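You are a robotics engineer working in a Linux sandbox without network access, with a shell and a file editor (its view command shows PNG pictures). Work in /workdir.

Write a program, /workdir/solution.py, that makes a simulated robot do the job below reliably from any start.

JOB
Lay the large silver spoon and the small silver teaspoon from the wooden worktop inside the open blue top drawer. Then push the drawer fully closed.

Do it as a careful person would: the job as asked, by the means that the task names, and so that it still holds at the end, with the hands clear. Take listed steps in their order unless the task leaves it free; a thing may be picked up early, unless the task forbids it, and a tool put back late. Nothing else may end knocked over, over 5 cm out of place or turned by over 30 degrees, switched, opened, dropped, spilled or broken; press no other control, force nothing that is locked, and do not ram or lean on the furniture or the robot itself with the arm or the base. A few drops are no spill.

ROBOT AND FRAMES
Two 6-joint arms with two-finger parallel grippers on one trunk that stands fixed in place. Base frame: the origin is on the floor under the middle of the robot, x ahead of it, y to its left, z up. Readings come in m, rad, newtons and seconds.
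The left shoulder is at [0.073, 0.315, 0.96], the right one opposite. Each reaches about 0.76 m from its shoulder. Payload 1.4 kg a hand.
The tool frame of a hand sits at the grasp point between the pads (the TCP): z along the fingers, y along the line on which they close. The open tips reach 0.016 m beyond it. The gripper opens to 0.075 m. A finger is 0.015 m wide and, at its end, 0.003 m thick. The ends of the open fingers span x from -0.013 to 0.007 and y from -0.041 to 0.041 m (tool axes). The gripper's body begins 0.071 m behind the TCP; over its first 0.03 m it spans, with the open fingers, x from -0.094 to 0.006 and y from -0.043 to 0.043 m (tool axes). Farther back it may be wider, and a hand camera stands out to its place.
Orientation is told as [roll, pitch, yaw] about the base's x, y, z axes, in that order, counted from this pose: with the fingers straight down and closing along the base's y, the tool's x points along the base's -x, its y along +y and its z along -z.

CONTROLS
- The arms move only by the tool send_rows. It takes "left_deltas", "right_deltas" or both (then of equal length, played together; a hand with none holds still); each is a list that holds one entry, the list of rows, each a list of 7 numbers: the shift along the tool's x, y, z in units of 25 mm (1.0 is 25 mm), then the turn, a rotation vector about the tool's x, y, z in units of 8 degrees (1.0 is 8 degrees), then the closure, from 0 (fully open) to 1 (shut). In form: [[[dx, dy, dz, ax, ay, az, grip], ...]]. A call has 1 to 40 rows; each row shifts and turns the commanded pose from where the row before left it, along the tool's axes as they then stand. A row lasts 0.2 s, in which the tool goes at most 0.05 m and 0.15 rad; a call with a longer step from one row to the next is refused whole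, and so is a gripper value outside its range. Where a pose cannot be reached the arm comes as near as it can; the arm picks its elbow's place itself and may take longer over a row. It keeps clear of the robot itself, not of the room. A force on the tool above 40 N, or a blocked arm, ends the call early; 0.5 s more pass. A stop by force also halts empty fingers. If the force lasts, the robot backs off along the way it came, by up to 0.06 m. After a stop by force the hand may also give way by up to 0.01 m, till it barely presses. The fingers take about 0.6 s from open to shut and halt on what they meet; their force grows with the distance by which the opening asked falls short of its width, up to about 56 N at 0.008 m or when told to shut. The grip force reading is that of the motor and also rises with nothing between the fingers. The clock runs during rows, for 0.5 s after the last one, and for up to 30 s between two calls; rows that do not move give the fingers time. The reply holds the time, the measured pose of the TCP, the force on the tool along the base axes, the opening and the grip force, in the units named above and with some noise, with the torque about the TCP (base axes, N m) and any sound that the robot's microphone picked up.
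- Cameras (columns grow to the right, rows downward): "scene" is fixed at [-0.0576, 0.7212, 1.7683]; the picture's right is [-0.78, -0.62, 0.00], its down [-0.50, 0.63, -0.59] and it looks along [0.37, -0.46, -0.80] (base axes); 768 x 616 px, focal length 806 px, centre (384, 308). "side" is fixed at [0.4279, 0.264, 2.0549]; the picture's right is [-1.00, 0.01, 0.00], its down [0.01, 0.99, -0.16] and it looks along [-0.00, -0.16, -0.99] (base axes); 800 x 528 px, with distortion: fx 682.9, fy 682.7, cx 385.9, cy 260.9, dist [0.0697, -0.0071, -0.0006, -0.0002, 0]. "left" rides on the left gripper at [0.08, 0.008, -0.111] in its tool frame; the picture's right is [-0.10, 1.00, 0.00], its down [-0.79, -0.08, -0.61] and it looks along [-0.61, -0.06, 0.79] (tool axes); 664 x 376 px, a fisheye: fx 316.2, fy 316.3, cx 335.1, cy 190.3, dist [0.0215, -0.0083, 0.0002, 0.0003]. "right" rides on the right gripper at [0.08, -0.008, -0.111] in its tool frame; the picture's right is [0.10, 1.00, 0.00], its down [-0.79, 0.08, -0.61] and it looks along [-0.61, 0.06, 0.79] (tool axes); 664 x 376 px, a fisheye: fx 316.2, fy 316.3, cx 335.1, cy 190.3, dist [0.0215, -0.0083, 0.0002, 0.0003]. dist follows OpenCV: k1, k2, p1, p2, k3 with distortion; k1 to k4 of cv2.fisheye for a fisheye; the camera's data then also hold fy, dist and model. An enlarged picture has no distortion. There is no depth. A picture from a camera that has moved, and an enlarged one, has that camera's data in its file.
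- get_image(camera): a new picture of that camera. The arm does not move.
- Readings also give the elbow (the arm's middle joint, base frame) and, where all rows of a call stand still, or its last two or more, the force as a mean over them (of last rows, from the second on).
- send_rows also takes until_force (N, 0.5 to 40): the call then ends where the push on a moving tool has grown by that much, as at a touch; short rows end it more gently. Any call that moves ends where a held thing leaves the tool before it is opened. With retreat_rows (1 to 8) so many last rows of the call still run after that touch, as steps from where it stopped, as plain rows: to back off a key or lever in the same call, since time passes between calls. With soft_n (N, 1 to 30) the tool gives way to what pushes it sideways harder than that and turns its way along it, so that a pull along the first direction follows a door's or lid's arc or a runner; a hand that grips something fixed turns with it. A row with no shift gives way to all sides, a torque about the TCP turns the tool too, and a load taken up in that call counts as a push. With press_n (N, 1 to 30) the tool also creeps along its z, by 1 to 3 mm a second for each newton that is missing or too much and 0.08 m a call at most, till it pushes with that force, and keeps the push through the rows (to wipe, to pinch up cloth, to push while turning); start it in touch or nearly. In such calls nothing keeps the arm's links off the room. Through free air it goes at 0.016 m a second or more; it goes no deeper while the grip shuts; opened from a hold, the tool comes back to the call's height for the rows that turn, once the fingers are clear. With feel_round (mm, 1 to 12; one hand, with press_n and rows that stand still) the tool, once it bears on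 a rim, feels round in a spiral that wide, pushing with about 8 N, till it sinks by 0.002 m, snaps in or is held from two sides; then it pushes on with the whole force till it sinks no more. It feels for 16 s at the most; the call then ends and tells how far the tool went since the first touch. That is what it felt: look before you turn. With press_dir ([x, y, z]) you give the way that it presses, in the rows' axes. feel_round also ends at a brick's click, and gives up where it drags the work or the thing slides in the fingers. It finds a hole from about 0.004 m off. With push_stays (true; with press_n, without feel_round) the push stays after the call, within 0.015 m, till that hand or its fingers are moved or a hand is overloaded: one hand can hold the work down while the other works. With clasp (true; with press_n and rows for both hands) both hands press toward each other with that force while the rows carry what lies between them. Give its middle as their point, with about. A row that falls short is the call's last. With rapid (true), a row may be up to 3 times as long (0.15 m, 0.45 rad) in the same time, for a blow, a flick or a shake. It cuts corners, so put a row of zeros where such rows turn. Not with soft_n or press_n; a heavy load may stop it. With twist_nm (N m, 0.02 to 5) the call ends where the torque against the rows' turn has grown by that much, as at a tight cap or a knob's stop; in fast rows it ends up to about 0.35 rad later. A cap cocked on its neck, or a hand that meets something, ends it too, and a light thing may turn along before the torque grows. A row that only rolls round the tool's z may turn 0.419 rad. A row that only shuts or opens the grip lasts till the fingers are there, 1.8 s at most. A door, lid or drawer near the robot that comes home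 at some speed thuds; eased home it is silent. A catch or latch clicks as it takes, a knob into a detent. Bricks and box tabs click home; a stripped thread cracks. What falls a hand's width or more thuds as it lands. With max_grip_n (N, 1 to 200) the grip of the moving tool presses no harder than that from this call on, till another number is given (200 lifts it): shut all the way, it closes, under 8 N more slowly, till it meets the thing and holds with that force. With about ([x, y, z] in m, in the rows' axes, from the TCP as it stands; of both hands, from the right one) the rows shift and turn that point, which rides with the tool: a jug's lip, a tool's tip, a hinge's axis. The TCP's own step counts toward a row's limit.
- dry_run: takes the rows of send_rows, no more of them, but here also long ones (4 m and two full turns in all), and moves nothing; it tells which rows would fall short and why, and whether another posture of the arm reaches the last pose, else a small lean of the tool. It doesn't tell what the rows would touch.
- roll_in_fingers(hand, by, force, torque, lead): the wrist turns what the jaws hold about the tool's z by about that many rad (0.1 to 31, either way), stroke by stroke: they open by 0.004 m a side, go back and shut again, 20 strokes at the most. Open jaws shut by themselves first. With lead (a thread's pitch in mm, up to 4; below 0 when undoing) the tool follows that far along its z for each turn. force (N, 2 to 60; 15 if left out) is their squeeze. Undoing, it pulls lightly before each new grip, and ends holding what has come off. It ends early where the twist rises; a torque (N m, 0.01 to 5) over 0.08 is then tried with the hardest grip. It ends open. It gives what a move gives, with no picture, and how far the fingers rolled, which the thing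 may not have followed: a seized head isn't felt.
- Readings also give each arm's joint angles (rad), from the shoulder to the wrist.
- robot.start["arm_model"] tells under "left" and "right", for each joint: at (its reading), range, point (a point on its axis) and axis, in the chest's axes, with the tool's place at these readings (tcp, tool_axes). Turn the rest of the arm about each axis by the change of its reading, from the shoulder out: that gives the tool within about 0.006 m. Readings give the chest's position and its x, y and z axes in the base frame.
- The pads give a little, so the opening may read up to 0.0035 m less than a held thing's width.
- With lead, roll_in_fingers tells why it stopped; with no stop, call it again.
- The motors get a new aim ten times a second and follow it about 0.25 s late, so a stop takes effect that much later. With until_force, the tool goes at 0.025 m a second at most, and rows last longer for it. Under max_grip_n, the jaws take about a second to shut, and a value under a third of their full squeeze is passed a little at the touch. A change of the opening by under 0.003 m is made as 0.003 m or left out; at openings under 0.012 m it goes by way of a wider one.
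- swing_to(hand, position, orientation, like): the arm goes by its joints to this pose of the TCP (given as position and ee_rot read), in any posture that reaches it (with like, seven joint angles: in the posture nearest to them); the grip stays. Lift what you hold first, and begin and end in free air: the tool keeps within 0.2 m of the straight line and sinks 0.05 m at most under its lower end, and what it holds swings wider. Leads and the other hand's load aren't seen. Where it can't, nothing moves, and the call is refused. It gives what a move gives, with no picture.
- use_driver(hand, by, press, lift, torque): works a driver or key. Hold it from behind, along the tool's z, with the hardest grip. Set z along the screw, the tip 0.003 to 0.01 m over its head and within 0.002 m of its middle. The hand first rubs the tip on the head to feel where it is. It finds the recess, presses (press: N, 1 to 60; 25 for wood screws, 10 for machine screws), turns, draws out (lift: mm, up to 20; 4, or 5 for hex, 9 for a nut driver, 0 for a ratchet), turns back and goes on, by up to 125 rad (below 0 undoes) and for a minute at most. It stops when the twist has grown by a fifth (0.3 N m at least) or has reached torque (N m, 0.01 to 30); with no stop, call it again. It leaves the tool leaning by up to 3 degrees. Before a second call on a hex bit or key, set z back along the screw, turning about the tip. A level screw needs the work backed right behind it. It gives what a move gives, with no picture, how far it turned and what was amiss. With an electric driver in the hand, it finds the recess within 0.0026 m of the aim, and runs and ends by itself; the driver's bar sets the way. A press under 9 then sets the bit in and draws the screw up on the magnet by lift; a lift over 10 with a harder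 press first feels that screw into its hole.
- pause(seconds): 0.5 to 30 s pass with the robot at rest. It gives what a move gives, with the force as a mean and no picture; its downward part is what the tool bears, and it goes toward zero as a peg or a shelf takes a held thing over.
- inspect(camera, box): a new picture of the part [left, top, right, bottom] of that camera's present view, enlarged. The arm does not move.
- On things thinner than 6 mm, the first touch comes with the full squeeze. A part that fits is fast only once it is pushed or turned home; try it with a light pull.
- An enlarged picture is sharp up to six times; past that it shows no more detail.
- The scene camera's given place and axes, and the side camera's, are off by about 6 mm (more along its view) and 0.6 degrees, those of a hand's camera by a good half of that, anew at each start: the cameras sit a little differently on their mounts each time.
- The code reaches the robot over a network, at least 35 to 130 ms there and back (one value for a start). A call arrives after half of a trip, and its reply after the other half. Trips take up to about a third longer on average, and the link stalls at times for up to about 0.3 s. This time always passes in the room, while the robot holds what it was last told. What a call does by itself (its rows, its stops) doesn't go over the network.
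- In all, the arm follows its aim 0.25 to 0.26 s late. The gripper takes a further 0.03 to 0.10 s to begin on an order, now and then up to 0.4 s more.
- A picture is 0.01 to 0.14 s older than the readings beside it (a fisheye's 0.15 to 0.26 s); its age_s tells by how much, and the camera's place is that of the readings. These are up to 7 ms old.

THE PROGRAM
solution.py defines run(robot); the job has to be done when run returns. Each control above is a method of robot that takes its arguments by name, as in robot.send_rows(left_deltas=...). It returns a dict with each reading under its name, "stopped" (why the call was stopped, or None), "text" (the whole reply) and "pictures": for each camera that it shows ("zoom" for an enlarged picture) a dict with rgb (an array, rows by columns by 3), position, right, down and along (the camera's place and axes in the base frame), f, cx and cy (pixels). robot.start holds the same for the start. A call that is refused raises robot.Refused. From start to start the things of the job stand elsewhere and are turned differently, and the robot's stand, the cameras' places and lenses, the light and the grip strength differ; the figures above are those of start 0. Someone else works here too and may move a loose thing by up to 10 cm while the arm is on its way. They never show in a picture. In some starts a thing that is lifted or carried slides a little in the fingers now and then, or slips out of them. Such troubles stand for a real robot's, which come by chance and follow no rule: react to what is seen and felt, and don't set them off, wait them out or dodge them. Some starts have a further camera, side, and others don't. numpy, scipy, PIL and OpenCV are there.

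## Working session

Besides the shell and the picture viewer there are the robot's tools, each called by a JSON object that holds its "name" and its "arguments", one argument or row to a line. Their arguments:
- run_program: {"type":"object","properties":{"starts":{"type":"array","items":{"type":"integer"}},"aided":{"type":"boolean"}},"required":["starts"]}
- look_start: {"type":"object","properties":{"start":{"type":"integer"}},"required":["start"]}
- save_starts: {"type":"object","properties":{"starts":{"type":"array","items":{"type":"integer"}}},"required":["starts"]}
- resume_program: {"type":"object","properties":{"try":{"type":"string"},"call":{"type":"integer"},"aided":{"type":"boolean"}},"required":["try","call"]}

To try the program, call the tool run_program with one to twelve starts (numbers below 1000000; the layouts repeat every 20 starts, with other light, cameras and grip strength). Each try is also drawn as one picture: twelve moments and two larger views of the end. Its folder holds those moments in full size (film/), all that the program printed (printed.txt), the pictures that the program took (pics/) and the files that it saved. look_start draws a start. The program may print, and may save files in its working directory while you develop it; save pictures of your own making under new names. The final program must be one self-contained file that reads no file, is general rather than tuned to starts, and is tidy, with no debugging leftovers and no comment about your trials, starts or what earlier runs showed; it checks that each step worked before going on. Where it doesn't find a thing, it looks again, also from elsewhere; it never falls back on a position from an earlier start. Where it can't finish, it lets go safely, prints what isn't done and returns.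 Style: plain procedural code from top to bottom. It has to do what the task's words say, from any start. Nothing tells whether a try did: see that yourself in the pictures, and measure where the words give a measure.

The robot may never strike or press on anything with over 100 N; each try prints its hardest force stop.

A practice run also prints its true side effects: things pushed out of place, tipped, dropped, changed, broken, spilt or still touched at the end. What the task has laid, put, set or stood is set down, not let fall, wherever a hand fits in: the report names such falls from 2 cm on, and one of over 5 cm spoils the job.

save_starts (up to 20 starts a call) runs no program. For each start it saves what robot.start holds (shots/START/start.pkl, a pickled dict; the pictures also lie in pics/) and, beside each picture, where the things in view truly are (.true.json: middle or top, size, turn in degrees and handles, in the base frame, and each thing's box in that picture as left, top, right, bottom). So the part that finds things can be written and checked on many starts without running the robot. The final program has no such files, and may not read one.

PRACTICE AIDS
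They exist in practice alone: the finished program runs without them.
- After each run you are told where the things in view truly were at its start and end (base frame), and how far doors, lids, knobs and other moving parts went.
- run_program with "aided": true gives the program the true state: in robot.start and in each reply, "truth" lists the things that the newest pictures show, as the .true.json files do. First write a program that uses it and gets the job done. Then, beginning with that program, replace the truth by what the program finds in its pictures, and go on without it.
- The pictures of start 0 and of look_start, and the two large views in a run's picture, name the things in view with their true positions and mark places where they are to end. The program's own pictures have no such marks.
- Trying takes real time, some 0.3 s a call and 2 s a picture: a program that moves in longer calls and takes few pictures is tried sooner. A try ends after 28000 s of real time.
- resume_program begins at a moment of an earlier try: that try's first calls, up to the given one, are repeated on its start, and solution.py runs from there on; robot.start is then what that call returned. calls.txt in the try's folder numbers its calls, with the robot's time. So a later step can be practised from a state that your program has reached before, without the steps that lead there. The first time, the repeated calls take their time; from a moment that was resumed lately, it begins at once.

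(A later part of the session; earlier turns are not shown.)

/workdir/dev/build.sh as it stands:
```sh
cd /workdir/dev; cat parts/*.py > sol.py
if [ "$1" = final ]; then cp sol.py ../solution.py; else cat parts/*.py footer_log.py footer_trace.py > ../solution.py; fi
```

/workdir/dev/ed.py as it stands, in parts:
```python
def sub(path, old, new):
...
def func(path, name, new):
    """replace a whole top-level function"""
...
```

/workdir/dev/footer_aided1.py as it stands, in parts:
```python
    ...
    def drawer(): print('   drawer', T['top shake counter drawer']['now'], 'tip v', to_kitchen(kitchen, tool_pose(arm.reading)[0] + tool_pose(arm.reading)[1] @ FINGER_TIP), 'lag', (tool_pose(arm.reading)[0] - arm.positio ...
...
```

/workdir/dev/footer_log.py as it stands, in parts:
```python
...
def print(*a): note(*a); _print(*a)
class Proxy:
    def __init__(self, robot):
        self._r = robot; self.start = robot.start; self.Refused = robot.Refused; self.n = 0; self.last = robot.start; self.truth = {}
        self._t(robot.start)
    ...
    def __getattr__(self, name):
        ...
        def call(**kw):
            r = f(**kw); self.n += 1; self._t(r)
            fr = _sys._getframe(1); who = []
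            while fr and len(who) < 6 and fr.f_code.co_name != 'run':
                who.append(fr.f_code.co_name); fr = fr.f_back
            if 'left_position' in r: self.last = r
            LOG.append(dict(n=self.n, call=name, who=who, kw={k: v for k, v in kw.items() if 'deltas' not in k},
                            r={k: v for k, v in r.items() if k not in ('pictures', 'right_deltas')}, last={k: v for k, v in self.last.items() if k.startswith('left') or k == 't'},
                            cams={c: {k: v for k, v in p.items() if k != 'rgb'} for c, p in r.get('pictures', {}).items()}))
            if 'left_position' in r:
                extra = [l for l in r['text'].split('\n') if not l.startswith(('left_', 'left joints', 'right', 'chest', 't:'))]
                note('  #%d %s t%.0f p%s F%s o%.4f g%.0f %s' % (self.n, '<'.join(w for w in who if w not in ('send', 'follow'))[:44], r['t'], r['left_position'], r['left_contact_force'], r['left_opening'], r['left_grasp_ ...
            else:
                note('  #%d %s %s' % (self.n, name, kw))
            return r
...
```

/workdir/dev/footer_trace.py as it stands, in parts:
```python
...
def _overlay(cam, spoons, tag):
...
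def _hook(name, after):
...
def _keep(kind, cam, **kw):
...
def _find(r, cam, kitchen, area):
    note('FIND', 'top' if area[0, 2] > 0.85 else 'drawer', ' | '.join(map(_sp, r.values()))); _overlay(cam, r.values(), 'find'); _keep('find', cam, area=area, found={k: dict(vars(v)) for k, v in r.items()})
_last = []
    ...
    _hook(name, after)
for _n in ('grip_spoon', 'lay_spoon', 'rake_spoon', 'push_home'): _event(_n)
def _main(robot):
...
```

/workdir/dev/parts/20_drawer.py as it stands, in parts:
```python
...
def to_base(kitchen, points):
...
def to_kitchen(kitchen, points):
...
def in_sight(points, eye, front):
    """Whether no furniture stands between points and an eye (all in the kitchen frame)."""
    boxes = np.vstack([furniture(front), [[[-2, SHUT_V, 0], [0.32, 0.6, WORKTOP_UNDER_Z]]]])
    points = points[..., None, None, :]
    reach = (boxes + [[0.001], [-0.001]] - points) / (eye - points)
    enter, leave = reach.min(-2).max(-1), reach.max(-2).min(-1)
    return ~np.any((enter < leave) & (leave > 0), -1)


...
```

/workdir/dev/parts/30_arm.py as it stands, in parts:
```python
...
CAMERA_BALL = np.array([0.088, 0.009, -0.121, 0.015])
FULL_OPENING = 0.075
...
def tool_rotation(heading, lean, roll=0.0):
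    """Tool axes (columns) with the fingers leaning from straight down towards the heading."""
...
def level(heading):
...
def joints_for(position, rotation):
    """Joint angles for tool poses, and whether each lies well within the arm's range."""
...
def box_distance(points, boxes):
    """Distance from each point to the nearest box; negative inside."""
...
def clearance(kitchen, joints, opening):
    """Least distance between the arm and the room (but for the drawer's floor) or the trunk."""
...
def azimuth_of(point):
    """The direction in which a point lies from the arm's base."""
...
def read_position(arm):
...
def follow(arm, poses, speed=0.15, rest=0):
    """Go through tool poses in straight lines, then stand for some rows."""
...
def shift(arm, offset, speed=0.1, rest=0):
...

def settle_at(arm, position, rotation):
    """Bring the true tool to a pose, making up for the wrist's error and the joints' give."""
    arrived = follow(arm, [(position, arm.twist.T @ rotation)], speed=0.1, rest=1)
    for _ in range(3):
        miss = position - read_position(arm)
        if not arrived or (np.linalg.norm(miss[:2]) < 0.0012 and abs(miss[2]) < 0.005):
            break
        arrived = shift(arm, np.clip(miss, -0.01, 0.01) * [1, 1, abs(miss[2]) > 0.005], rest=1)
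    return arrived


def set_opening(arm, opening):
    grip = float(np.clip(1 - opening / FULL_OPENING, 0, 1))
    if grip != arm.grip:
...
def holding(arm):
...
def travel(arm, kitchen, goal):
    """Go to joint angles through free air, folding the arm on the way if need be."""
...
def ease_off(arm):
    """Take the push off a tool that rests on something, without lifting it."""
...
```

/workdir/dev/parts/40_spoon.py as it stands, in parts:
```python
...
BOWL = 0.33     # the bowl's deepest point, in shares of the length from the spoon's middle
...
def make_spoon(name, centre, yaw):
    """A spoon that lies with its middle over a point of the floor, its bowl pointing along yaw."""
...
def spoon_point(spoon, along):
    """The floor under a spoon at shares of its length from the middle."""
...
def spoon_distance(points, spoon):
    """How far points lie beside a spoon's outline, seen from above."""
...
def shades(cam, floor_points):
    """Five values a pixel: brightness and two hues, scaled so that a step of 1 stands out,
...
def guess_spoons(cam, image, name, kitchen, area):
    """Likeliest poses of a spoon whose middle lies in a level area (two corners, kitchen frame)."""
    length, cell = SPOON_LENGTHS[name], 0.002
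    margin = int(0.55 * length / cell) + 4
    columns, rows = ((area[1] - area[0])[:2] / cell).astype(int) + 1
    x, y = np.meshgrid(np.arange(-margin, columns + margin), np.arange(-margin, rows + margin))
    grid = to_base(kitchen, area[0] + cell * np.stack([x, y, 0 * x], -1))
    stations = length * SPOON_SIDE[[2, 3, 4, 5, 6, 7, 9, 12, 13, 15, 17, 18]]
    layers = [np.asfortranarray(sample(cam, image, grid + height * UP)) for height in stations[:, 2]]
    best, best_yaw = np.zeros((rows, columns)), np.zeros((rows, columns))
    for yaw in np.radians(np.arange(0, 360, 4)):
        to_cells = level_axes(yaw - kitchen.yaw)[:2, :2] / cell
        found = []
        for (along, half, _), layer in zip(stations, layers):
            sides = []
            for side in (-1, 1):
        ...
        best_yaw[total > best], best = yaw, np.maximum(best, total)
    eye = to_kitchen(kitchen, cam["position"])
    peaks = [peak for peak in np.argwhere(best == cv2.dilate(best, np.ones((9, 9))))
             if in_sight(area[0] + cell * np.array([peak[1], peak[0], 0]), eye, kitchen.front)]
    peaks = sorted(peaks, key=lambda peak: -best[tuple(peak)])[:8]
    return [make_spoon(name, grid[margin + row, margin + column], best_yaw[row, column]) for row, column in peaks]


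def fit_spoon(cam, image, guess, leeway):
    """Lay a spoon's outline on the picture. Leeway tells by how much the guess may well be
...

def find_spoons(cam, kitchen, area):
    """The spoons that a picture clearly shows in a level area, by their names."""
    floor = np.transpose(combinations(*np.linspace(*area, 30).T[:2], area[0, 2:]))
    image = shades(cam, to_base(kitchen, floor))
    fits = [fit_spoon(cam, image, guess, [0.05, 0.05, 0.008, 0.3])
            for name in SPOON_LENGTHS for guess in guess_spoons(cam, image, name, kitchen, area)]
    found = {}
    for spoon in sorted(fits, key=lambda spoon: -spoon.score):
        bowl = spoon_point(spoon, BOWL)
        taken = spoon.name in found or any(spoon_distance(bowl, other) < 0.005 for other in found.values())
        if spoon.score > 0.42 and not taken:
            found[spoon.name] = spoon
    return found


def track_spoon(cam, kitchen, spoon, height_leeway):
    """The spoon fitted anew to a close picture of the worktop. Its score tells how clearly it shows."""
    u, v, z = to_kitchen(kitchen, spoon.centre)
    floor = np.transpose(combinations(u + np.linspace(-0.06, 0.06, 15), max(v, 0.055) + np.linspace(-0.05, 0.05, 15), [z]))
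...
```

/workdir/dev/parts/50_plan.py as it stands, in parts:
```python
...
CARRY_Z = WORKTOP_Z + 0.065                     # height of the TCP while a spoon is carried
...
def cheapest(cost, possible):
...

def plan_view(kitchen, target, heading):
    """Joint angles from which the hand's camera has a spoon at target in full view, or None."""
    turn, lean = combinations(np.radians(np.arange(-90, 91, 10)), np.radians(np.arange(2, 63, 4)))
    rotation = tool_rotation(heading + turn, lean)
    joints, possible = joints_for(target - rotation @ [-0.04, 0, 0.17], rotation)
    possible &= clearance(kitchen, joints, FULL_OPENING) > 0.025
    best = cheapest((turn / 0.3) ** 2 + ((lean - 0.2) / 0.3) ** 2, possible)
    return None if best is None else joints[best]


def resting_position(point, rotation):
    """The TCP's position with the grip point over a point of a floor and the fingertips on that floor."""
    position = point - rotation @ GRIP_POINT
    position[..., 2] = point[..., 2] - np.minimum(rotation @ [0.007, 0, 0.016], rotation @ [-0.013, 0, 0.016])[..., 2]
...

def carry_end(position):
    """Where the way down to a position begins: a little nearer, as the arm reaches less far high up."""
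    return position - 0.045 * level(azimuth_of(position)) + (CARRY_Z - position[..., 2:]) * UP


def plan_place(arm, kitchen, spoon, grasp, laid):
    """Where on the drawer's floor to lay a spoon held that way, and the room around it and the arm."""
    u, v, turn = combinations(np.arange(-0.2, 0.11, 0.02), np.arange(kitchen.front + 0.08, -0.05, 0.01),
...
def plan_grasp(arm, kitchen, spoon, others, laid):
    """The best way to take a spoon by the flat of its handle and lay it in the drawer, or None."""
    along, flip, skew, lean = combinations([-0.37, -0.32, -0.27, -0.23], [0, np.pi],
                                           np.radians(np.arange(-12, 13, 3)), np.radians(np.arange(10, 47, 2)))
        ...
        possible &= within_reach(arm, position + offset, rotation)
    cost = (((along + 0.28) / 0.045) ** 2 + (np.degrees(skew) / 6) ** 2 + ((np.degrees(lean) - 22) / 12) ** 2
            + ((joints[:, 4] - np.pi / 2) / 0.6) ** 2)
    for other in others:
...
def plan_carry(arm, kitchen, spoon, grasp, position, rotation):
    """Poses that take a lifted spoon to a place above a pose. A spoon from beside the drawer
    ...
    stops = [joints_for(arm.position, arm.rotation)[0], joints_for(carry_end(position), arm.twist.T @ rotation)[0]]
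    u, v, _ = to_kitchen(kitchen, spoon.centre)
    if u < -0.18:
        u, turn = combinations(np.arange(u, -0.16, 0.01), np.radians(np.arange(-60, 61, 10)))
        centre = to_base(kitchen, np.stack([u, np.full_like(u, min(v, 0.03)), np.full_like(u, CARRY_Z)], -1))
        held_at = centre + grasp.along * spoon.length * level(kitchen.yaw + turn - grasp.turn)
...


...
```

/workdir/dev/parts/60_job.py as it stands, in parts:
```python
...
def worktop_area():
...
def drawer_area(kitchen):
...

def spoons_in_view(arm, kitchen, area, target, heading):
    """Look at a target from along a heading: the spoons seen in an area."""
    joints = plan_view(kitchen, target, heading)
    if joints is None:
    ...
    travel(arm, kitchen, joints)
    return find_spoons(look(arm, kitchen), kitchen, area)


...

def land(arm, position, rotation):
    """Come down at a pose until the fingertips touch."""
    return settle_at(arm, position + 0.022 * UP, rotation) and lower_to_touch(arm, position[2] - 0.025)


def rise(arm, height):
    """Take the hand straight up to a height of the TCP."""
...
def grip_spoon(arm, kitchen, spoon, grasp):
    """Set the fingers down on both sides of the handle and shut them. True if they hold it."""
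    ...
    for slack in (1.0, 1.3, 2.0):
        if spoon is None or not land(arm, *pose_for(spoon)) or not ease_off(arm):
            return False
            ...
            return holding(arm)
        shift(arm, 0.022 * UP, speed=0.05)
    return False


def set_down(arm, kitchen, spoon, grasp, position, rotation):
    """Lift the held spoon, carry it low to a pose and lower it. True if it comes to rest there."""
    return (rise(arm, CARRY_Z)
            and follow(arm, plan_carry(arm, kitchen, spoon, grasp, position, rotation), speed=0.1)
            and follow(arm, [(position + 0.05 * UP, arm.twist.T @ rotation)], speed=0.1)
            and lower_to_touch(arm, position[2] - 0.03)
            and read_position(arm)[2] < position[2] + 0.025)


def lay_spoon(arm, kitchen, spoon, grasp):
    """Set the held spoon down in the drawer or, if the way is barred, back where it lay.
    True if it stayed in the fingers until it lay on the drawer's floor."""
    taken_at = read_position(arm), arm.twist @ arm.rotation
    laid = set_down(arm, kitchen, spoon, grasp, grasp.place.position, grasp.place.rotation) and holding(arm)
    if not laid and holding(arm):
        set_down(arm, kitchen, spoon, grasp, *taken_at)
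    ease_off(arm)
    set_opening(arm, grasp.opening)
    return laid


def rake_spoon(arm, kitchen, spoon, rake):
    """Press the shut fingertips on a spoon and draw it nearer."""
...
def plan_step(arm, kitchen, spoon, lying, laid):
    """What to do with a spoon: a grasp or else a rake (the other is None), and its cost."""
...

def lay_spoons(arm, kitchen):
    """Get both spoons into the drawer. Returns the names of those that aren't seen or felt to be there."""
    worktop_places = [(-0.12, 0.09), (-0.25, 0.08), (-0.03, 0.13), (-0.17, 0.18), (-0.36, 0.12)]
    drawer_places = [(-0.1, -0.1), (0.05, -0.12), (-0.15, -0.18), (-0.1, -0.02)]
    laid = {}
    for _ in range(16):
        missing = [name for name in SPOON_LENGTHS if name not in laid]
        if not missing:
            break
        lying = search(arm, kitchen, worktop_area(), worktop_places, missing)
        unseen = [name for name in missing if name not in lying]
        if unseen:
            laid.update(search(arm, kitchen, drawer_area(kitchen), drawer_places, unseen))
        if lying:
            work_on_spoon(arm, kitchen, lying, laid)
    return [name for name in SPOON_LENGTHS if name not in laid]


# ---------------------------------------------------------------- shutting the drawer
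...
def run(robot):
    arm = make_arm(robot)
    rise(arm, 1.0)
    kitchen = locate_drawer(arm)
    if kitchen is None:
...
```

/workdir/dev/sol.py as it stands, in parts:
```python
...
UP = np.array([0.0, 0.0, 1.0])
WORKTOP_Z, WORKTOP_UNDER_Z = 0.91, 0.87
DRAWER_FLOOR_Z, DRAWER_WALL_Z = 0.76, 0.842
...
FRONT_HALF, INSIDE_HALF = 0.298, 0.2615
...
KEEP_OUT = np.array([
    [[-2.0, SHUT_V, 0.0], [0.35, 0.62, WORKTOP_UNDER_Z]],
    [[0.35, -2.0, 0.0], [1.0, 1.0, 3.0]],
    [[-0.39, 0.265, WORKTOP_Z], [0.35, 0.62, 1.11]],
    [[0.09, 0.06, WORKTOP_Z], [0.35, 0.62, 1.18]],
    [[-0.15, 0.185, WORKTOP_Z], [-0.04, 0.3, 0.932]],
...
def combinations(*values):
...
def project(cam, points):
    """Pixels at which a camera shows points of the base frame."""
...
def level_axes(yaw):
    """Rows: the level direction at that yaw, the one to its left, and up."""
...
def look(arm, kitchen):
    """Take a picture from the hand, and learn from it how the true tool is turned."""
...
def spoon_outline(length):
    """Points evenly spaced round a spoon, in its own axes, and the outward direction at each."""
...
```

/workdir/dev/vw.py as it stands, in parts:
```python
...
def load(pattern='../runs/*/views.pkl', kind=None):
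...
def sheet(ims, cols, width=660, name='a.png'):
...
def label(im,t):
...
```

```bash
cd /workdir/runs; python3 - <<'E'
import pickle,glob,numpy as np
for f in sorted(glob.glob('01[34]*/log.pkl')):
    L=[l for l in pickle.load(open(f,'rb')) if 'left_position' in l['r']]
    for i,(a,b) in enumerate(zip(L,L[1:])):
        if 'ease_off' in a['who'] and 'grip_spoon' in a['who'] and 'set_opening' in b['who']:
            c=L[i-1]['r']; ra,rb=a['r'],b['r']
            lean=lambda r: np.degrees(np.arccos(np.cos(r['left_ee_rot'][0])*np.cos(r['left_ee_rot'][1])))
            print(f[9:12],b['n'],'o%.4f'%rb['left_opening'],'from %.3f'%ra['left_opening'],'lean %.1f %.1f %.1f'%(lean(c),lean(ra),lean(rb)),'ease',np.round(1000*(np.array(ra['left_position'])-c['left_position']),1),'close',np.round(1000*(np.array(rb['left_position'])-ra['left_position']),1),'Fz',c['left_contact_force'][2],ra['left_contact_force'][2],rb['left_contact_force'][2])
E
grep -h "TRACK touch" -B2 014_start210/trace.txt 014_start209/trace.txt | grep get_image
```

```text
200 24 o0.0065 from 0.020 lean 33.7 33.7 33.9 ease [0.  0.  0.1] close [1.4 0.4 0.1] Fz 4.9 1.5 -0.4
200 60 o0.0097 from 0.026 lean 49.2 49.2 49.3 ease [-0.1  0.   0.2] close [1.3 0.2 0.2] Fz 5.4 1.4 0.4
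211 146 o0.0105 from 0.027 lean 46.0 45.8 45.8 ease [-1.   0.   0.7] close [0.2 0.3 0. ] Fz 7.3 -1.6 0.4
211 205 o0.0065 from 0.019 lean 47.8 46.9 46.6 ease [-3.   0.9  1.2] close [-0.4  0.5  0.1] Fz 7.6 -1.9 0.3
214 22 o0.0072 from 0.019 lean 22.1 22.1 21.9 ease [-0.3 -0.1  0.5] close [-0.1 -1.2 -0.1] Fz 8.1 1.2 1.4
214 54 o0.0098 from 0.027 lean 22.0 21.4 21.3 ease [-1.5 -1.8  0.5] close [0.1 0.  0. ] Fz 9.8 -1.0 0.6
209 24 o0.0000 from 0.026 lean 39.5 39.5 39.9 ease [ 0.5 -0.3  4.1] close [ 1.6 -0.2  0.9] Fz 7.7 -1.6 -1.1
209 45 o0.0102 from 0.027 lean 43.1 43.0 43.1 ease [-0.1  0.2  0.5] close [0.  0.2 0. ] Fz 2.7 -1.0 -0.2
209 103 o0.0015 from 0.020 lean 38.5 38.4 38.5 ease [-0.8 -1.   1.2] close [ 1.1 -0.5 -0.1] Fz 6.3 0.5 0.3
210 21 o0.0073 from 0.019 lean 25.0 25.0 24.9 ease [-0.4  0.3  1. ] close [-0.6  0.2 -0.1] Fz 8.6 1.0 0.1
210 56 o0.0000 from 0.026 lean 49.0 48.8 49.1 ease [0.  0.7 1.7] close [1.9 0.3 3.6] Fz 5.7 -1.7 -1.0
210 79 o0.0000 from 0.026 lean 49.9 49.5 50.2 ease [0.2 0.3 1.4] close [4.7 0.8 7.1] Fz 5.8 -1.9 0.9
210 100 o0.0105 from 0.026 lean 45.6 45.5 45.4 ease [0.2 0.4 0.5] close [0.3 0.5 0.2] Fz 6.7 -1.5 -0.2
212 28 o0.0000 from 0.019 lean 44.4 44.1 44.1 ease [-0.2  0.1  0.8] close [0.  0.1 0.1] Fz 7.5 -1.7 -0.8
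212 68 o0.0061 from 0.019 lean 33.5 33.5 33.5 ease [-0.2  0.2  0.3] close [ 0.2 -0.1  0.1] Fz 6.7 -0.6 -0.1
212 131 o0.0091 from 0.026 lean 43.2 43.2 43.2 ease [-0.3 -0.3  1.6] close [ 1.1 -0.3 -0.1] Fz 8.5 -1.7 0.3
213 24 o0.0109 from 0.026 lean 41.5 41.5 41.5 ease [0.1 0.  0.4] close [-0.1 -0.2  0.1] Fz 6.6 0.0 0.0
213 96 o0.0063 from 0.019 lean 35.4 35.2 34.9 ease [-0.2  0.   0.6] close [1.1 0.8 0.5] Fz 7.3 -0.6 -0.2
216 24 o0.0070 from 0.020 lean 20.8 20.8 20.7 ease [-0.4  0.1  0.5] close [-0.9  0.   0.1] Fz 7.6 -0.5 -0.3
216 79 o0.0092 from 0.026 lean 35.6 35.4 35.3 ease [ 0.1 -1.3  0.6] close [-0.2 -0.3  0.4] Fz 8.4 -0.5 0.7
216 113 o0.0099 from 0.026 lean 35.3 35.3 35.2 ease [-0.2 -0.5  0.3] close [-1.3 -0.5  0.1] Fz 5.6 1.2 -0.2
217 45 o0.0000 from 0.020 lean 37.1 37.2 37.6 ease [-0.3  0.9  4. ] close [2.3 1.6 0. ] Fz 5.9 -1.8 0.6
217 88 o0.0059 from 0.019 lean 34.0 33.9 34.0 ease [-0.4 -0.2  0.4] close [0.5 0.3 0.3] Fz 8.1 -0.1 1.3
217 141 o0.0105 from 0.027 lean 43.0 43.0 42.8 ease [-1.  -0.2  0.6] close [-1.7 -2.7 -0.3] Fz 5.2 -1.6 -0.5
219 26 o0.0064 from 0.019 lean 40.4 40.4 40.7 ease [-0.5  0.5  0.6] close [ 1.5 -0.5  1.6] Fz 6.2 -1.8 -0.1
219 88 o0.0085 from 0.027 lean 49.3 49.4 49.6 ease [0.8 0.  1.9] close [1.2 0.  2.2] Fz 4.9 -2.0 0.1
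231 33 o0.0105 from 0.026 lean 39.8 39.7 39.7 ease [-0.5  0.   1. ] close [ 0.  -0.1 -0.3] Fz 6.5 1.0 -0.3
231 92 o0.0012 from 0.019 lean 34.8 34.6 34.9 ease [-0.5  0.3  0.5] close [ 0.9 -0.3  0. ] Fz 7.6 -1.1 0.0
  #20 get_image {'camera': 'left'}
  #55 get_image {'camera': 'left'}
  #78 get_image {'camera': 'left'}
  #99 get_image {'camera': 'left'}
  #23 get_image {'camera': 'left'}
  #44 get_image {'camera': 'left'}
  #102 get_image {'camera': 'left'}
```

```bash
cd /workdir/runs; sed -n '/#9 /,/#25 /p' 014_start209/trace.txt | grep "^  #" | cut -c1-120; sed -n 10,24p 014_start209/calls.txt | cut -c1-220; sed -n '/#33 /,/#46 /p' 014_start217/trace.txt | grep "^  #" | cut -c1-120
```

```text
  #9 set_opening<grip_spoon<g<work_on_spoon t28 p[0.5567, 0.1904, 1.0385] F[-1.2, -0.3, -1.0] o0.0263 g0 
  #10 hover_over<grip_spoon<g<work_on_spoon t29 p[0.6214, 0.1557, 0.9887] F[7.1, -1.2, 3.6] o0.0263 g0 
  #11 settle_at<hover_over<grip_spoon<g t30 p[0.6207, 0.1551, 0.9497] F[8.4, -1.0, 1.8] o0.0263 g0 
  #12 shift<settle_at<hover_over<grip_spoon t32 p[0.6262, 0.149, 0.985] F[2.7, 0.3, 1.2] o0.0263 g0 
  #13 shift<settle_at<hover_over<grip_spoon t32 p[0.6187, 0.1515, 0.9501] F[7.8, -1.7, 0.3] o0.0263 g0 
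  #14 shift<settle_at<hover_over<grip_spoon t34 p[0.6236, 0.1503, 0.9788] F[0.9, 0.6, -0.4] o0.0263 g0 
  #15 get_image {'camera': 'left'}
  #16 settle_at<land<grip_spoon<g t35 p[0.6206, 0.1503, 0.9574] F[3.1, -1.2, -0.3] o0.0263 g0 
  #17 shift<settle_at<land<grip_spoon t36 p[0.6217, 0.1508, 0.9589] F[-8.5, 1.3, -2.4] o0.0263 g0 
  #18 shift<lower_to_touch<land<grip_spoon t37 p[0.6217, 0.1507, 0.9442] F[4.6, -1.3, 1.9] o0.0263 g0 
  #19 shift<lower_to_touch<land<grip_spoon t38 p[0.6222, 0.1514, 0.9319] F[6.1, -1.9, 2.3] o0.0263 g0 
  #20 shift<lower_to_touch<land<grip_spoon t40 p[0.622, 0.1515, 0.9314] F[6.1, -1.1, 5.6] o0.0263 g0 
  #21 shift<lower_to_touch<land<grip_spoon t41 p[0.6219, 0.1512, 0.9307] F[4.3, -1.0, 7.7] o0.0263 g0 
  #22 shift<ease_off<grip_spoon<g t42 p[0.6224, 0.1509, 0.9348] F[-9.6, 0.8, -1.6] o0.0263 g0 
  #23 get_image {'camera': 'left'}
  #24 set_opening<grip_spoon<g<work_on_spoon t44 p[0.624, 0.1507, 0.9357] F[-6.1, 0.3, -1.1] o0.0000 g41 
  #25 shift<rise<work_on_spoon<lay_spoons t46 p[0.6243, 0.1498, 0.9805] F[1.9, -0.1, -0.2] o0.0000 g42 
10 29.2 s send_rows
11 30.5 s send_rows
12 31.5 s send_rows
13 32.5 s send_rows
14 33.5 s send_rows
15 33.6 s get_image
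16 34.9 s send_rows
17 35.9 s send_rows
18 37.1 s send_rows
19 38.3 s send_rows
20 39.5 s send_rows
21 40.7 s send_rows
22 41.9 s send_rows
23 42.0 s get_image
24 43.9 s send_rows
  #33 shift<settle_at<hover_over<grip_spoon t70 p[0.6053, 0.3468, 0.9715] F[-2.8, -0.1, -1.3] o0.0198 g0 
  #34 shift<settle_at<hover_over<grip_spoon t70 p[0.6032, 0.3472, 0.9557] F[9.1, -0.4, 2.4] o0.0198 g0 
  #35 shift<settle_at<hover_over<grip_spoon t71 p[0.6059, 0.3482, 0.9805] F[-2.4, 0.4, -0.7] o0.0198 g0 
  #36 get_image {'camera': 'left'}
  #37 settle_at<land<grip_spoon<g t73 p[0.6083, 0.3498, 0.9608] F[-8.4, 0.0, -3.1] o0.0198 g0 
  #38 shift<settle_at<land<grip_spoon t74 p[0.6072, 0.35, 0.958] F[3.6, -1.3, 1.4] o0.0198 g0 
  #39 shift<lower_to_touch<land<grip_spoon t75 p[0.6055, 0.3504, 0.9386] F[10.2, -0.9, 2.3] o0.0198 g0 
  #40 shift<lower_to_touch<land<grip_spoon t76 p[0.6054, 0.3504, 0.9316] F[10.1, -2.3, 2.5] o0.0198 g0 
  #41 shift<lower_to_touch<land<grip_spoon t77 p[0.6055, 0.3506, 0.9308] F[6.1, -1.7, 4.7] o0.0198 g0 
  #42 shift<lower_to_touch<land<grip_spoon t78 p[0.6052, 0.3496, 0.9305] F[10.3, -0.8, 5.9] o0.0198 g0 
  #43 shift<ease_off<grip_spoon<g t79 p[0.6049, 0.3505, 0.9345] F[-9.8, 0.2, -1.8] o0.0198 g0 
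  #44 get_image {'camera': 'left'}
  #45 set_opening<grip_spoon<g<work_on_spoon t81 p[0.6072, 0.3521, 0.9345] F[-0.6, 0.2, 0.6] o0.0000 g40 
  #46 shift<rise<work_on_spoon<lay_spoons t83 p[0.6057, 0.3518, 0.978] F[-5.9, -0.1, -2.0] o0.0000 g40 
```

```bash
cd /workdir/dev; python3 - <<'E'
from ed import *
sub('20_drawer.py','''    points = points[..., None, None, :]
''','''    points, eye = points[..., None, None, :], eye[..., None, None, :]
''')
func('30_arm.py','settle_at','''
def settle_at(arm, position, rotation):
    """Bring the true tool over a position and no lower than it, making up for the wrist's
    error and the joints' give."""
    arrived = follow(arm, [(position, arm.twist.T @ rotation)], speed=0.1, rest=1)
    for _ in range(4):
        miss = position - read_position(arm)
        miss[2] = miss[2] / 2 if miss[2] > 0.01 else 0.0
        if not arrived or (abs(miss @ rotation[:, 1]) < 0.0012 and np.linalg.norm(miss) < 0.004):
            break
        arrived = shift(arm, np.clip(0.8 * miss, -0.01, 0.01), speed=0.015, rest=1)
    return arrived
''')
func('30_arm.py','lower_to_touch','''
def lower_to_touch(arm, expected):
    """Lower the tool in steps until it stays behind its command; the higher above the expected
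    height, the farther behind. False if nothing bears it down to a little under that height."""
    height = read_position(arm)[2]
    while min(height, arm.position[2] + 0.02) > expected - 0.03:
        if not shift(arm, -0.01 * UP, speed=0.025):
            return False
        before, height = height, read_position(arm)[2]
        if before - height < 0.003 and height - arm.position[2] > np.clip(height - expected - 0.005, 0.008, 0.03):
            return True
    return False
''')
func('30_arm.py','ease_off','')
s=open('parts/30_arm.py').read().rstrip('\n')+'\n'; open('parts/30_arm.py','w').write(s)
# spoons
sub('40_spoon.py','''    eye = to_kitchen(kitchen, cam["position"])
    peaks = [peak for peak in np.argwhere(best == cv2.dilate(best, np.ones((9, 9))))
             if in_sight(area[0] + cell * np.array([peak[1], peak[0], 0]), eye, kitchen.front)]
    peaks = sorted(peaks, key=lambda peak: -best[tuple(peak)])[:8]
    return [make_spoon(name, grid[margin + row, margin + column], best_yaw[row, column]) for row, column in peaks]
''','''    peaks = (best == cv2.dilate(best, np.ones((9, 9)))) & (best > best.min())
    centres = grid[margin:-margin, margin:-margin][peaks]
    places = to_kitchen(kitchen, centres)
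    free = in_sight(places, to_kitchen(kitchen, cam["position"]), kitchen.front) & (box_distance(places, KEEP_OUT) > 0)
    return [make_spoon(name, centres[peak], best_yaw[peaks][peak]) for peak in np.argsort(-best[peaks] * free)[:8] if free[peak]]
''')
func('40_spoon.py','find_spoons','''
def find_spoons(cam, kitchen, area):
    """All the good fits of either spoon to what a picture shows in a level area."""
    floor = np.transpose(combinations(*np.linspace(*area, 30).T[:2], area[0, 2:]))
    image = shades(cam, to_base(kitchen, floor))
    fits = [fit_spoon(cam, image, guess, [0.05, 0.05, 0.008, 0.3])
            for name in SPOON_LENGTHS for guess in guess_spoons(cam, image, name, kitchen, area)]
    return [spoon for spoon in fits if spoon.score > 0.42]


def best_fits(fits, known):
    """The best fit for each name that is not yet known; no two spoons share a bowl."""
    found = dict(known)
    for spoon in sorted(fits, key=lambda spoon: -spoon.score):
        if all(spoon_distance(spoon_point(spoon, BOWL), other) > 0.005 for other in found.values()):
            found.setdefault(spoon.name, spoon)
    return {name: spoon for name, spoon in found.items() if name not in known}
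''')
# planning
func('50_plan.py','plan_view','''
def plan_view(kitchen, target, heading):
    """Joint angles from which the hand's camera has a spoon at target in full view, or None."""
    turn, lean = combinations(np.radians(np.arange(-90, 91, 10)), np.radians(np.arange(-22, 63, 4)))
    rotation = tool_rotation(heading + turn, lean)
    position = target - rotation @ [-0.04, 0, 0.17]
    joints, possible = joints_for(position, rotation)
    possible &= clearance(kitchen, joints, FULL_OPENING) > 0.025
    eye = to_kitchen(kitchen, position + rotation @ CAMERA_BALL[:3])
    possible &= in_sight(to_kitchen(kitchen, target + 0.004 * UP), eye, kitchen.front)
    best = cheapest((turn / 0.3) ** 2 + ((lean - 0.2) / 0.3) ** 2, possible)
    return None if best is None else joints[best]
''')
func('50_plan.py','carry_end','''
def carry_end(position):
    """Where the way down to a position begins. Over the drawer that is a little nearer,
    as the arm reaches less far high up."""
    height = position[..., 2:]
    return position - 0.33 * np.maximum(WORKTOP_Z - height, 0) * level(azimuth_of(position)) + (CARRY_Z - height) * UP
''')
sub('50_plan.py','np.full_like(u, min(v, 0.03))','np.full_like(u, 0.06)')
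sub('50_plan.py','''    u, v, _ = to_kitchen(kitchen, spoon.centre)
    if u < -0.18:''','''    u = to_kitchen(kitchen, spoon.centre)[0]
    if u < -0.18:''')
sub('50_plan.py','combinations([-0.37, -0.32, -0.27, -0.23], [0, np.pi]','combinations([-0.3, -0.26, -0.22], [0, np.pi]')
sub('50_plan.py','((along + 0.28) / 0.045)','((along + 0.255) / 0.035)')
# job
func('60_job.py','spoons_in_view','''
def fits_in_view(arm, kitchen, area, target, heading):
    """Look at a target from along a heading: the fits of spoons in an area."""
    joints = plan_view(kitchen, target, heading)
    if joints is None:
        return []
    set_opening(arm, FULL_OPENING)
    travel(arm, kitchen, joints)
    return find_spoons(look(arm, kitchen), kitchen, area)
''')
func('60_job.py','search','''
def search(arm, kitchen, area, places, known):
    """Look at one place (u, v) of an area after another until the spoons not yet known show clearly."""
    fits = []
    for place in places:
        target = to_base(kitchen, [*place, area[0, 2]])
        fits += fits_in_view(arm, kitchen, area, target, azimuth_of(target))
        found = best_fits(fits, known)
        if len(known) + sum(spoon.score > 0.46 for spoon in found.values()) == len(SPOON_LENGTHS):
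            break
    return found
''')
func('60_job.py','land','''
def land(arm, position, rotation):
    """Come down at a pose until the fingertips touch."""
    return settle_at(arm, position + 0.022 * UP, rotation) and lower_to_touch(arm, position[2])
''')
func('60_job.py','rise','''
def lift(arm):
    """Take the hand up to carrying height, at first straight up."""
    position = np.append(arm.position[:2], min(read_position(arm)[2], CARRY_Z - 0.05))
    return follow(arm, [(position + 0.05 * UP, arm.rotation), (carry_end(position), arm.rotation)], speed=0.08, rest=1)
''')
sub('60_job.py',' or not ease_off(arm):',':')
sub('60_job.py','        shift(arm, 0.022 * UP, speed=0.05)\n','        lift(arm)\n')
func('60_job.py','set_down','''
def set_down(arm, kitchen, spoon, grasp, position, rotation):
    """Lift the held spoon, carry it low to a pose and lower it. True if it comes to rest there."""
    return (lift(arm)
            and follow(arm, plan_carry(arm, kitchen, spoon, grasp, position, rotation), speed=0.1)
            and follow(arm, [(position + 0.04 * UP, arm.twist.T @ rotation)], speed=0.1, rest=1)
            and lower_to_touch(arm, position[2])
            and read_position(arm)[2] < position[2] + 0.025)
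''')
func('60_job.py','lay_spoon','''
def lay_spoon(arm, kitchen, spoon, grasp):
    """Set the held spoon down in the drawer or, if the way is barred, back where it lay.
    True if it stayed in the fingers until it lay on the drawer's floor."""
    taken_at = read_position(arm), arm.twist @ arm.rotation
    position = np.append(grasp.place.position[:2], taken_at[0][2] - WORKTOP_Z + DRAWER_FLOOR_Z)
    laid = set_down(arm, kitchen, spoon, grasp, position, grasp.place.rotation) and holding(arm)
    if not laid and holding(arm) and not set_down(arm, kitchen, spoon, grasp, *taken_at) and holding(arm):
        lower_to_touch(arm, position[2])
    set_opening(arm, grasp.opening)
    return laid
''')
func('60_job.py','work_on_spoon','''
def work_on_spoon(arm, kitchen, lying, laid, slipped):
    """Look closely at the handiest of the lying spoons, then draw it nearer or lay it in the drawer.
    Notes it as laid, or as slipped if it leaves the fingers over the drawer or its rim."""
    step = min((plan_step(arm, kitchen, spoon, lying, laid) for spoon in lying.values()), key=lambda step: step.cost)
    name = step.spoon.name
    heading = step.spoon.yaw + step.grasp.turn if step.grasp else azimuth_of(step.spoon.centre)
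    seen = best_fits(fits_in_view(arm, kitchen, worktop_area(), step.spoon.centre, heading), laid)
    if name not in seen:
        return
    step = plan_step(arm, kitchen, seen[name], {**lying, name: seen[name]}, laid)
    if step.rake:
        rake_spoon(arm, kitchen, step.spoon, step.rake)
    elif step.grasp and grip_spoon(arm, kitchen, step.spoon, step.grasp):
        if lay_spoon(arm, kitchen, step.spoon, step.grasp):
            laid[name] = step.grasp.place.spoon
        elif abs(to_kitchen(kitchen, arm.position)[0]) < FRONT_HALF:
            slipped.add(name)
    lift(arm)
''')
func('60_job.py','lay_spoons','''
def lay_spoons(arm, kitchen):
    """Get both spoons into the drawer. Returns the names of those that are not there."""
    worktop_places = [(-0.12, 0.09), (-0.25, 0.08), (-0.03, 0.13), (-0.17, 0.18), (-0.36, 0.12)]
    drawer_places = [(-0.1, -0.1), (-0.22, -0.1), (0.08, -0.12), (-0.15, -0.2), (-0.1, -0.01)]
    laid, slipped, vain_searches = {}, set(), 0
    for _ in range(16):
        lying = search(arm, kitchen, worktop_area(), worktop_places, laid)
        slipped -= set(lying)
        if lying:
            work_on_spoon(arm, kitchen, lying, laid, slipped)
        else:
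            laid.update(search(arm, kitchen, drawer_area(kitchen), drawer_places, laid))
            vain_searches += 1
        if len(laid) == len(SPOON_LENGTHS) or vain_searches == 2:
            break
    return [name for name in SPOON_LENGTHS if name not in laid and name not in slipped]
''')
sub('60_job.py','    rise(arm, 1.0)\n','    shift(arm, max(1.0 - arm.position[2], 0.0) * UP)\n')
E
grep -n "rise\|ease_off\|spoons_in_view\|joint_line" parts/*.py
```

```text
(no output)
```

```bash
cd /workdir/dev; python3 - <<'E'
from ed import *
func('60_job.py','lay_spoon','''
def lay_spoon(arm, kitchen, spoon, grasp):
    """Set the held spoon down in the drawer or, if the way is barred, back where it lay.
    The fingers open only once it is borne, or gone."""
    taken_at = read_position(arm), arm.twist @ arm.rotation
    position = np.append(grasp.place.position[:2], taken_at[0][2] - WORKTOP_Z + DRAWER_FLOOR_Z)
    for pose in ((position, grasp.place.rotation), taken_at):
        if set_down(arm, kitchen, spoon, grasp, *pose) or not holding(arm):
            break
    else:
        lower_to_touch(arm, position[2])
    set_opening(arm, grasp.opening)
''')
func('60_job.py','work_on_spoon','''
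def work_on_spoon(arm, kitchen, lying, laid, let_go):
    """Look closely at the handiest of the lying spoons, then draw it nearer or lay it in the drawer.
    It counts as let go if it leaves the fingers at the drawer, and as laid once it is seen in it."""
    step = min((plan_step(arm, kitchen, spoon, lying, laid) for spoon in lying.values()), key=lambda step: step.cost)
    name = step.spoon.name
    heading = step.spoon.yaw + step.grasp.turn if step.grasp else azimuth_of(step.spoon.centre)
    seen = best_fits(fits_in_view(arm, kitchen, worktop_area(), step.spoon.centre, heading), laid)
    if name not in seen:
        return
    step = plan_step(arm, kitchen, seen[name], {**lying, name: seen[name]}, laid)
    if step.rake:
        rake_spoon(arm, kitchen, step.spoon, step.rake)
    gripped = step.grasp and grip_spoon(arm, kitchen, step.spoon, step.grasp)
    if gripped:
        lay_spoon(arm, kitchen, step.spoon, step.grasp)
    lift(arm)
    if gripped and abs(to_kitchen(kitchen, arm.position)[0]) < FRONT_HALF:
        let_go.add(name)
        place = step.grasp.place.spoon
        seen = best_fits(fits_in_view(arm, kitchen, drawer_area(kitchen), place.centre, place.yaw + step.grasp.turn), laid)
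        if name in seen:
            laid[name] = seen[name]
''')
func('60_job.py','lay_spoons','''
def lay_spoons(arm, kitchen):
    """Get both spoons into the drawer. Returns the names of those that are not there."""
    worktop_places = [(-0.12, 0.09), (-0.25, 0.08), (-0.03, 0.13), (-0.17, 0.18), (-0.36, 0.12)]
    drawer_places = [(-0.1, -0.1), (-0.22, -0.1), (0.08, -0.12), (-0.15, -0.2), (-0.1, -0.01)]
    laid, let_go, vain_searches = {}, set(), 0
    for _ in range(16):
        lying = search(arm, kitchen, worktop_area(), worktop_places, laid)
        let_go -= set(lying)
        if lying:
            work_on_spoon(arm, kitchen, lying, laid, let_go)
        else:
            laid.update(search(arm, kitchen, drawer_area(kitchen), drawer_places, laid))
            vain_searches += 1
        if len(laid) == len(SPOON_LENGTHS) or vain_searches == 2:
            break
    for name in let_go - set(laid):
        print(f"The {name} left the fingers at the drawer and is off the worktop, but was not seen in the drawer.")
    return [name for name in SPOON_LENGTHS if name not in laid and name not in let_go]
''')
s=open('footer_trace.py').read()
s=s.replace("' | '.join(map(_sp, r.values()))); _overlay(cam, r.values(), 'find'); _keep('find', cam, area=area, found={k: dict(vars(v)) for k, v in r.items()})","' | '.join(map(_sp, best_fits(r, {}).values()))); _overlay(cam, best_fits(r, {}).values(), 'find'); _keep('find', cam, area=area, found={k: dict(vars(v)) for k, v in best_fits(r, {}).items()})")
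s=s.replace("for _n in ('grip_spoon', 'lay_spoon', 'rake_spoon', 'push_home')","_hook('make_arm', lambda r, robot: setattr(robot, 'arm', r))\nfor _n in ('grip_spoon', 'set_down', 'rake_spoon', 'push_home')")
open('footer_trace.py','w').write(s)
s=open('footer_log.py').read()
s=s.replace("self.truth = {}","self.truth = {}; self.arm = None")
s=s.replace("LOG.append(dict(n=self.n,","LOG.append(dict(n=self.n, cmd=np.array(self.arm.position),")
s=s.replace("p%s F%s o%.4f","p%s lag%s F%s o%.4f").replace("r['left_position'], r['left_contact_force']","r['left_position'], np.round(1000 * (r['left_position'] - self.arm.position)).astype(int), r['left_contact_force']")
open('footer_log.py','w').write(s)
E
sh build.sh; python3 t_plan2.py; cat > t_find.py <<'E'
from sol import *
from vw import load,sheet,label
import sys,time
pat=sys.argv[1]; bad=[]; rows=[]
for d in load(pat,lambda d:d['kind']=='find'):
    K=d['kitchen']; top=d['area'][0,2]>0.85
    if len(sys.argv)>2 and (sys.argv[2]=='top')!=top: continue
    area=worktop_area() if top else drawer_area(K)
    f=best_fits(find_spoons(d['cam'],K,area),{})
    for n in SPOON_LENGTHS:
        t=d['truth'].get(n)
        there=t is not None and (t['centre'][2]>0.85)==top
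        if n in f:
            e=np.linalg.norm((f[n].centre-t['centre'])[:2]) if there else 1
            rows.append((top,e<0.025,f[n].score))
            if e>=0.025: print('FALSE',d['run'],d['n'],n,'%.2f'%f[n].score,np.round(to_kitchen(K,f[n].centre),3))
        elif there:
            px=project(d['cam'],np.array(t['centre'])+np.outer([-.4,0,.4],t['size'][0]*level(np.radians(t['yaw']))))
            vis=[0<=x<664 and 0<=y<376 and d['cam']['mask'][int(y),int(x)]>0 for x,y in px]
            if all(vis): print('MISS',d['run'],d['n'],n,np.round(to_kitchen(K,np.array(t['centre'])),3),t.get('tilt'))
r=np.array(rows)
for top in (1,0):
    s=r[(r[:,0]==top)&(r[:,1]==1),2]
    if len(s): print('top' if top else 'drawer',len(s),np.round(np.percentile(s,[0,5,25,50,100]),2))
E
time python3 t_find.py '../runs/01[34]*/views.pkl'
```

```text
 0 | spo r0.53 a-0.26 t186 l44 c6 room49 | tea r0.50 a-0.26 t183 l30 c1 room38
 1 | spo r0.54 a-0.26 t186 l44 c5 room49 | tea r0.52 a-0.26 t0 l20 c0 room40
 2 | spo r0.49 a-0.26 t180 l28 c0 room54 | tea r0.52 a-0.26 t180 l34 c1 room38
 3 | spo r0.58 a-0.26 t186 l46 c5 room49 | tea r0.62 a-0.26 t0 l42 c3 room41
 4 | spo r0.53 a-0.26 t12 l40 c8 room44 | tea r0.50 a-0.26 t183 l30 c1 room42
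 5 | spo r0.49 a-0.26 t180 l30 c1 room44 | tea r0.52 a-0.26 t180 l34 c1 room44
 6 | spo r0.50 a-0.26 t180 l30 c1 room44 | tea r0.50 a-0.26 t0 l22 c0 room40
 7 | spo r0.57 a-0.22 t186 l46 c7 room48 | tea r0.50 a-0.26 t183 l30 c1 room38
 8 | spo r0.48 a-0.26 t180 l28 c1 room44 | tea r0.48 a-0.26 t0 l20 c0 room40
 9 | spo r0.65 a-0.26 t0 l42 c3 room44 | tea r0.69 rake a0.33 l40 c10 [-0.16 -0.04] a-0.26 t180 l38 c2 room44
10 | spo r0.61 rake a0.33 l40 c4 [-0.08 -0.04] a-0.26 t3 l32 c2 room41 | tea r0.47 a-0.26 t3 l28 c1 room41
11 | spo r0.62 a-0.26 t0 l40 c3 room34 | tea r0.61 rake a0.33 l32 c6 [-0.14  0.04] a-0.26 t180 l36 c3 room28
12 | spo r0.71 rake a0.33 l40 c13 [-0.16 -0.02] a-0.26 t180 l42 c3 room54 | tea r0.57 a-0.26 t183 l42 c4 room32
13 | spo r0.58 a-0.26 t3 l42 c4 room41 | tea r0.61 rake a0.33 l34 c6 [-0.12 -0.02] a-0.26 t183 l42 c4 room45
14 | spo r0.38 a-0.26 t180 l20 c0 room44 | tea r0.43 a-0.26 t0 l20 c0 room40
15 | spo r0.60 a-0.26 t3 l36 c2 room49 | tea r0.59 a-0.22 t186 l46 c8 room27
16 | spo r0.59 rake a0.33 l30 c5 [-0.14  0.04] a-0.26 t183 l36 c2 room47 | tea r0.42 a-0.26 t0 l20 c0 room40
17 | spo r0.73 rake a-0.38 l48 c36 [-0.02  0.06] NOGRASP | tea r0.59 rake a0.33 l32 c8 [-0.14  0.06] a-0.26 t177 l36 c2 room55
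18 | spo r0.52 a-0.26 t0 l20 c0 room44 | tea r0.50 a-0.26 t183 l30 c1 room42
19 | spo r0.60 rake a0.33 l30 c6 [-0.14  0.04] a-0.26 t180 l30 c1 room44 | tea r0.55 a-0.26 t183 l40 c3 room43
MISS 013_start200 76 spoon [-0.032 -0.164  0.768] 0
MISS 013_start200 76 teaspoon [-0.053 -0.096  0.767] 13
FALSE 013_start211 71 teaspoon 0.43 [-0.243  0.003  0.914]
FALSE 013_start211 218 spoon 0.47 [ 0.064 -0.15   0.769]
FALSE 013_start211 218 teaspoon 0.43 [ 0.136 -0.158  0.766]
MISS 013_start214 6 teaspoon [-0.048  0.028  0.917] 0
MISS 014_start212 8 spoon [-0.025  0.09   0.919] 0
MISS 014_start212 108 spoon [-0.177  0.068  0.919] 14
FALSE 014_start216 60 teaspoon 0.43 [-0.222  0.079  0.922]
MISS 014_start216 236 teaspoon [-0.232 -0.105  0.768] 176
MISS 014_start231 107 spoon [-0.008 -0.112  0.768] 0
top 135 [0.45 0.46 0.57 0.6  0.71]
drawer 31 [0.43 0.46 0.55 0.57 0.73]
real	8m48.785s
user	8m47.275s
sys	0m4.408s
```

```bash
cd /workdir/dev; cat > t_one.py <<'E'
from sol import *
from vw import load,sheet,label
import sys
ims=[]
for spec in sys.argv[1:]:
  run,n=spec.split(':')
  for d in load('../runs/*%s/views.pkl'%run,lambda d:d['n']==int(n) and d['kind']=='find'):
    K=d['kitchen']; top=d['area'][0,2]>0.85; area=worktop_area() if top else drawer_area(K); cam=d['cam']
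    floor = np.transpose(combinations(*np.linspace(*area, 30).T[:2], area[0, 2:]))
    image = shades(cam, to_base(K, floor))
    fits = [fit_spoon(cam, image, g, [0.05, 0.05, 0.008, 0.3]) for name in SPOON_LENGTHS for g in guess_spoons(cam, image, name, K, area)]
    im=cam['rgb'][:,:,::-1].copy()
    for s in sorted(fits,key=lambda s:-s.score)[:3]:
        print(spec,s.name,np.round(to_kitchen(K,s.centre),3),'%.2f (%.2f %.2f %.2f)'%(s.score,s.end,s.stem,s.bowl))
        for q in project(cam, s.centre + spoon_outline(s.length)[0] @ level_axes(s.yaw))[::2]:
            if np.abs(q).max() < 5000: cv2.circle(im, tuple(np.int32(np.round(q))), 1, (0, 0, 255) if s.name == 'spoon' else (255, 0, 0), -1)
    ims+= [label(im,spec), cv2.cvtColor((255*image[...,4]*image[...,3]).astype(np.uint8),cv2.COLOR_GRAY2BGR)]
sheet(ims,4,480)
E
python3 t_one.py 200:76 231:107 216:236 211:71 214:6 212:108
```

```text
200:76 teaspoon [-0.05  -0.153  0.762] 0.40 (0.44 0.23 0.47)
200:76 teaspoon [-0.052 -0.153  0.764] 0.39 (0.42 0.22 0.47)
200:76 teaspoon [ 0.162 -0.181  0.765] 0.39 (0.46 0.50 0.30)
231:107 teaspoon [-0.136 -0.152  0.767] 0.69 (0.72 0.68 0.66)
231:107 teaspoon [0.168 0.02  0.766] 0.42 (0.49 0.56 0.33)
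231:107 teaspoon [0.168 0.02  0.767] 0.42 (0.48 0.56 0.32)
216:236 spoon [-0.062 -0.099  0.763] 0.57 (0.57 0.45 0.61)
216:236 teaspoon [-0.229  0.01   0.765] 0.31 (0.36 0.52 0.21)
216:236 teaspoon [-0.231  0.009  0.769] 0.28 (0.41 0.24 0.23)
211:71 spoon [-0.299  0.164  0.912] 0.61 (0.58 0.59 0.62)
211:71 spoon [-0.3    0.164  0.912] 0.61 (0.57 0.59 0.62)
211:71 teaspoon [-0.28   0.163  0.918] 0.46 (0.49 0.51 0.40)
214:6 spoon [-0.181  0.099  0.918] 0.63 (0.64 0.59 0.61)
214:6 spoon [-0.181  0.099  0.918] 0.62 (0.64 0.59 0.61)
214:6 spoon [-0.181  0.099  0.918] 0.62 (0.64 0.59 0.61)
212:108 teaspoon [-0.191  0.059  0.92 ] 0.41 (0.46 0.61 0.30)
212:108 spoon [-0.189  0.058  0.922] 0.39 (0.63 0.66 0.23)
212:108 spoon [-0.011  0.249  0.917] 0.37 (0.45 0.16 0.43)
```

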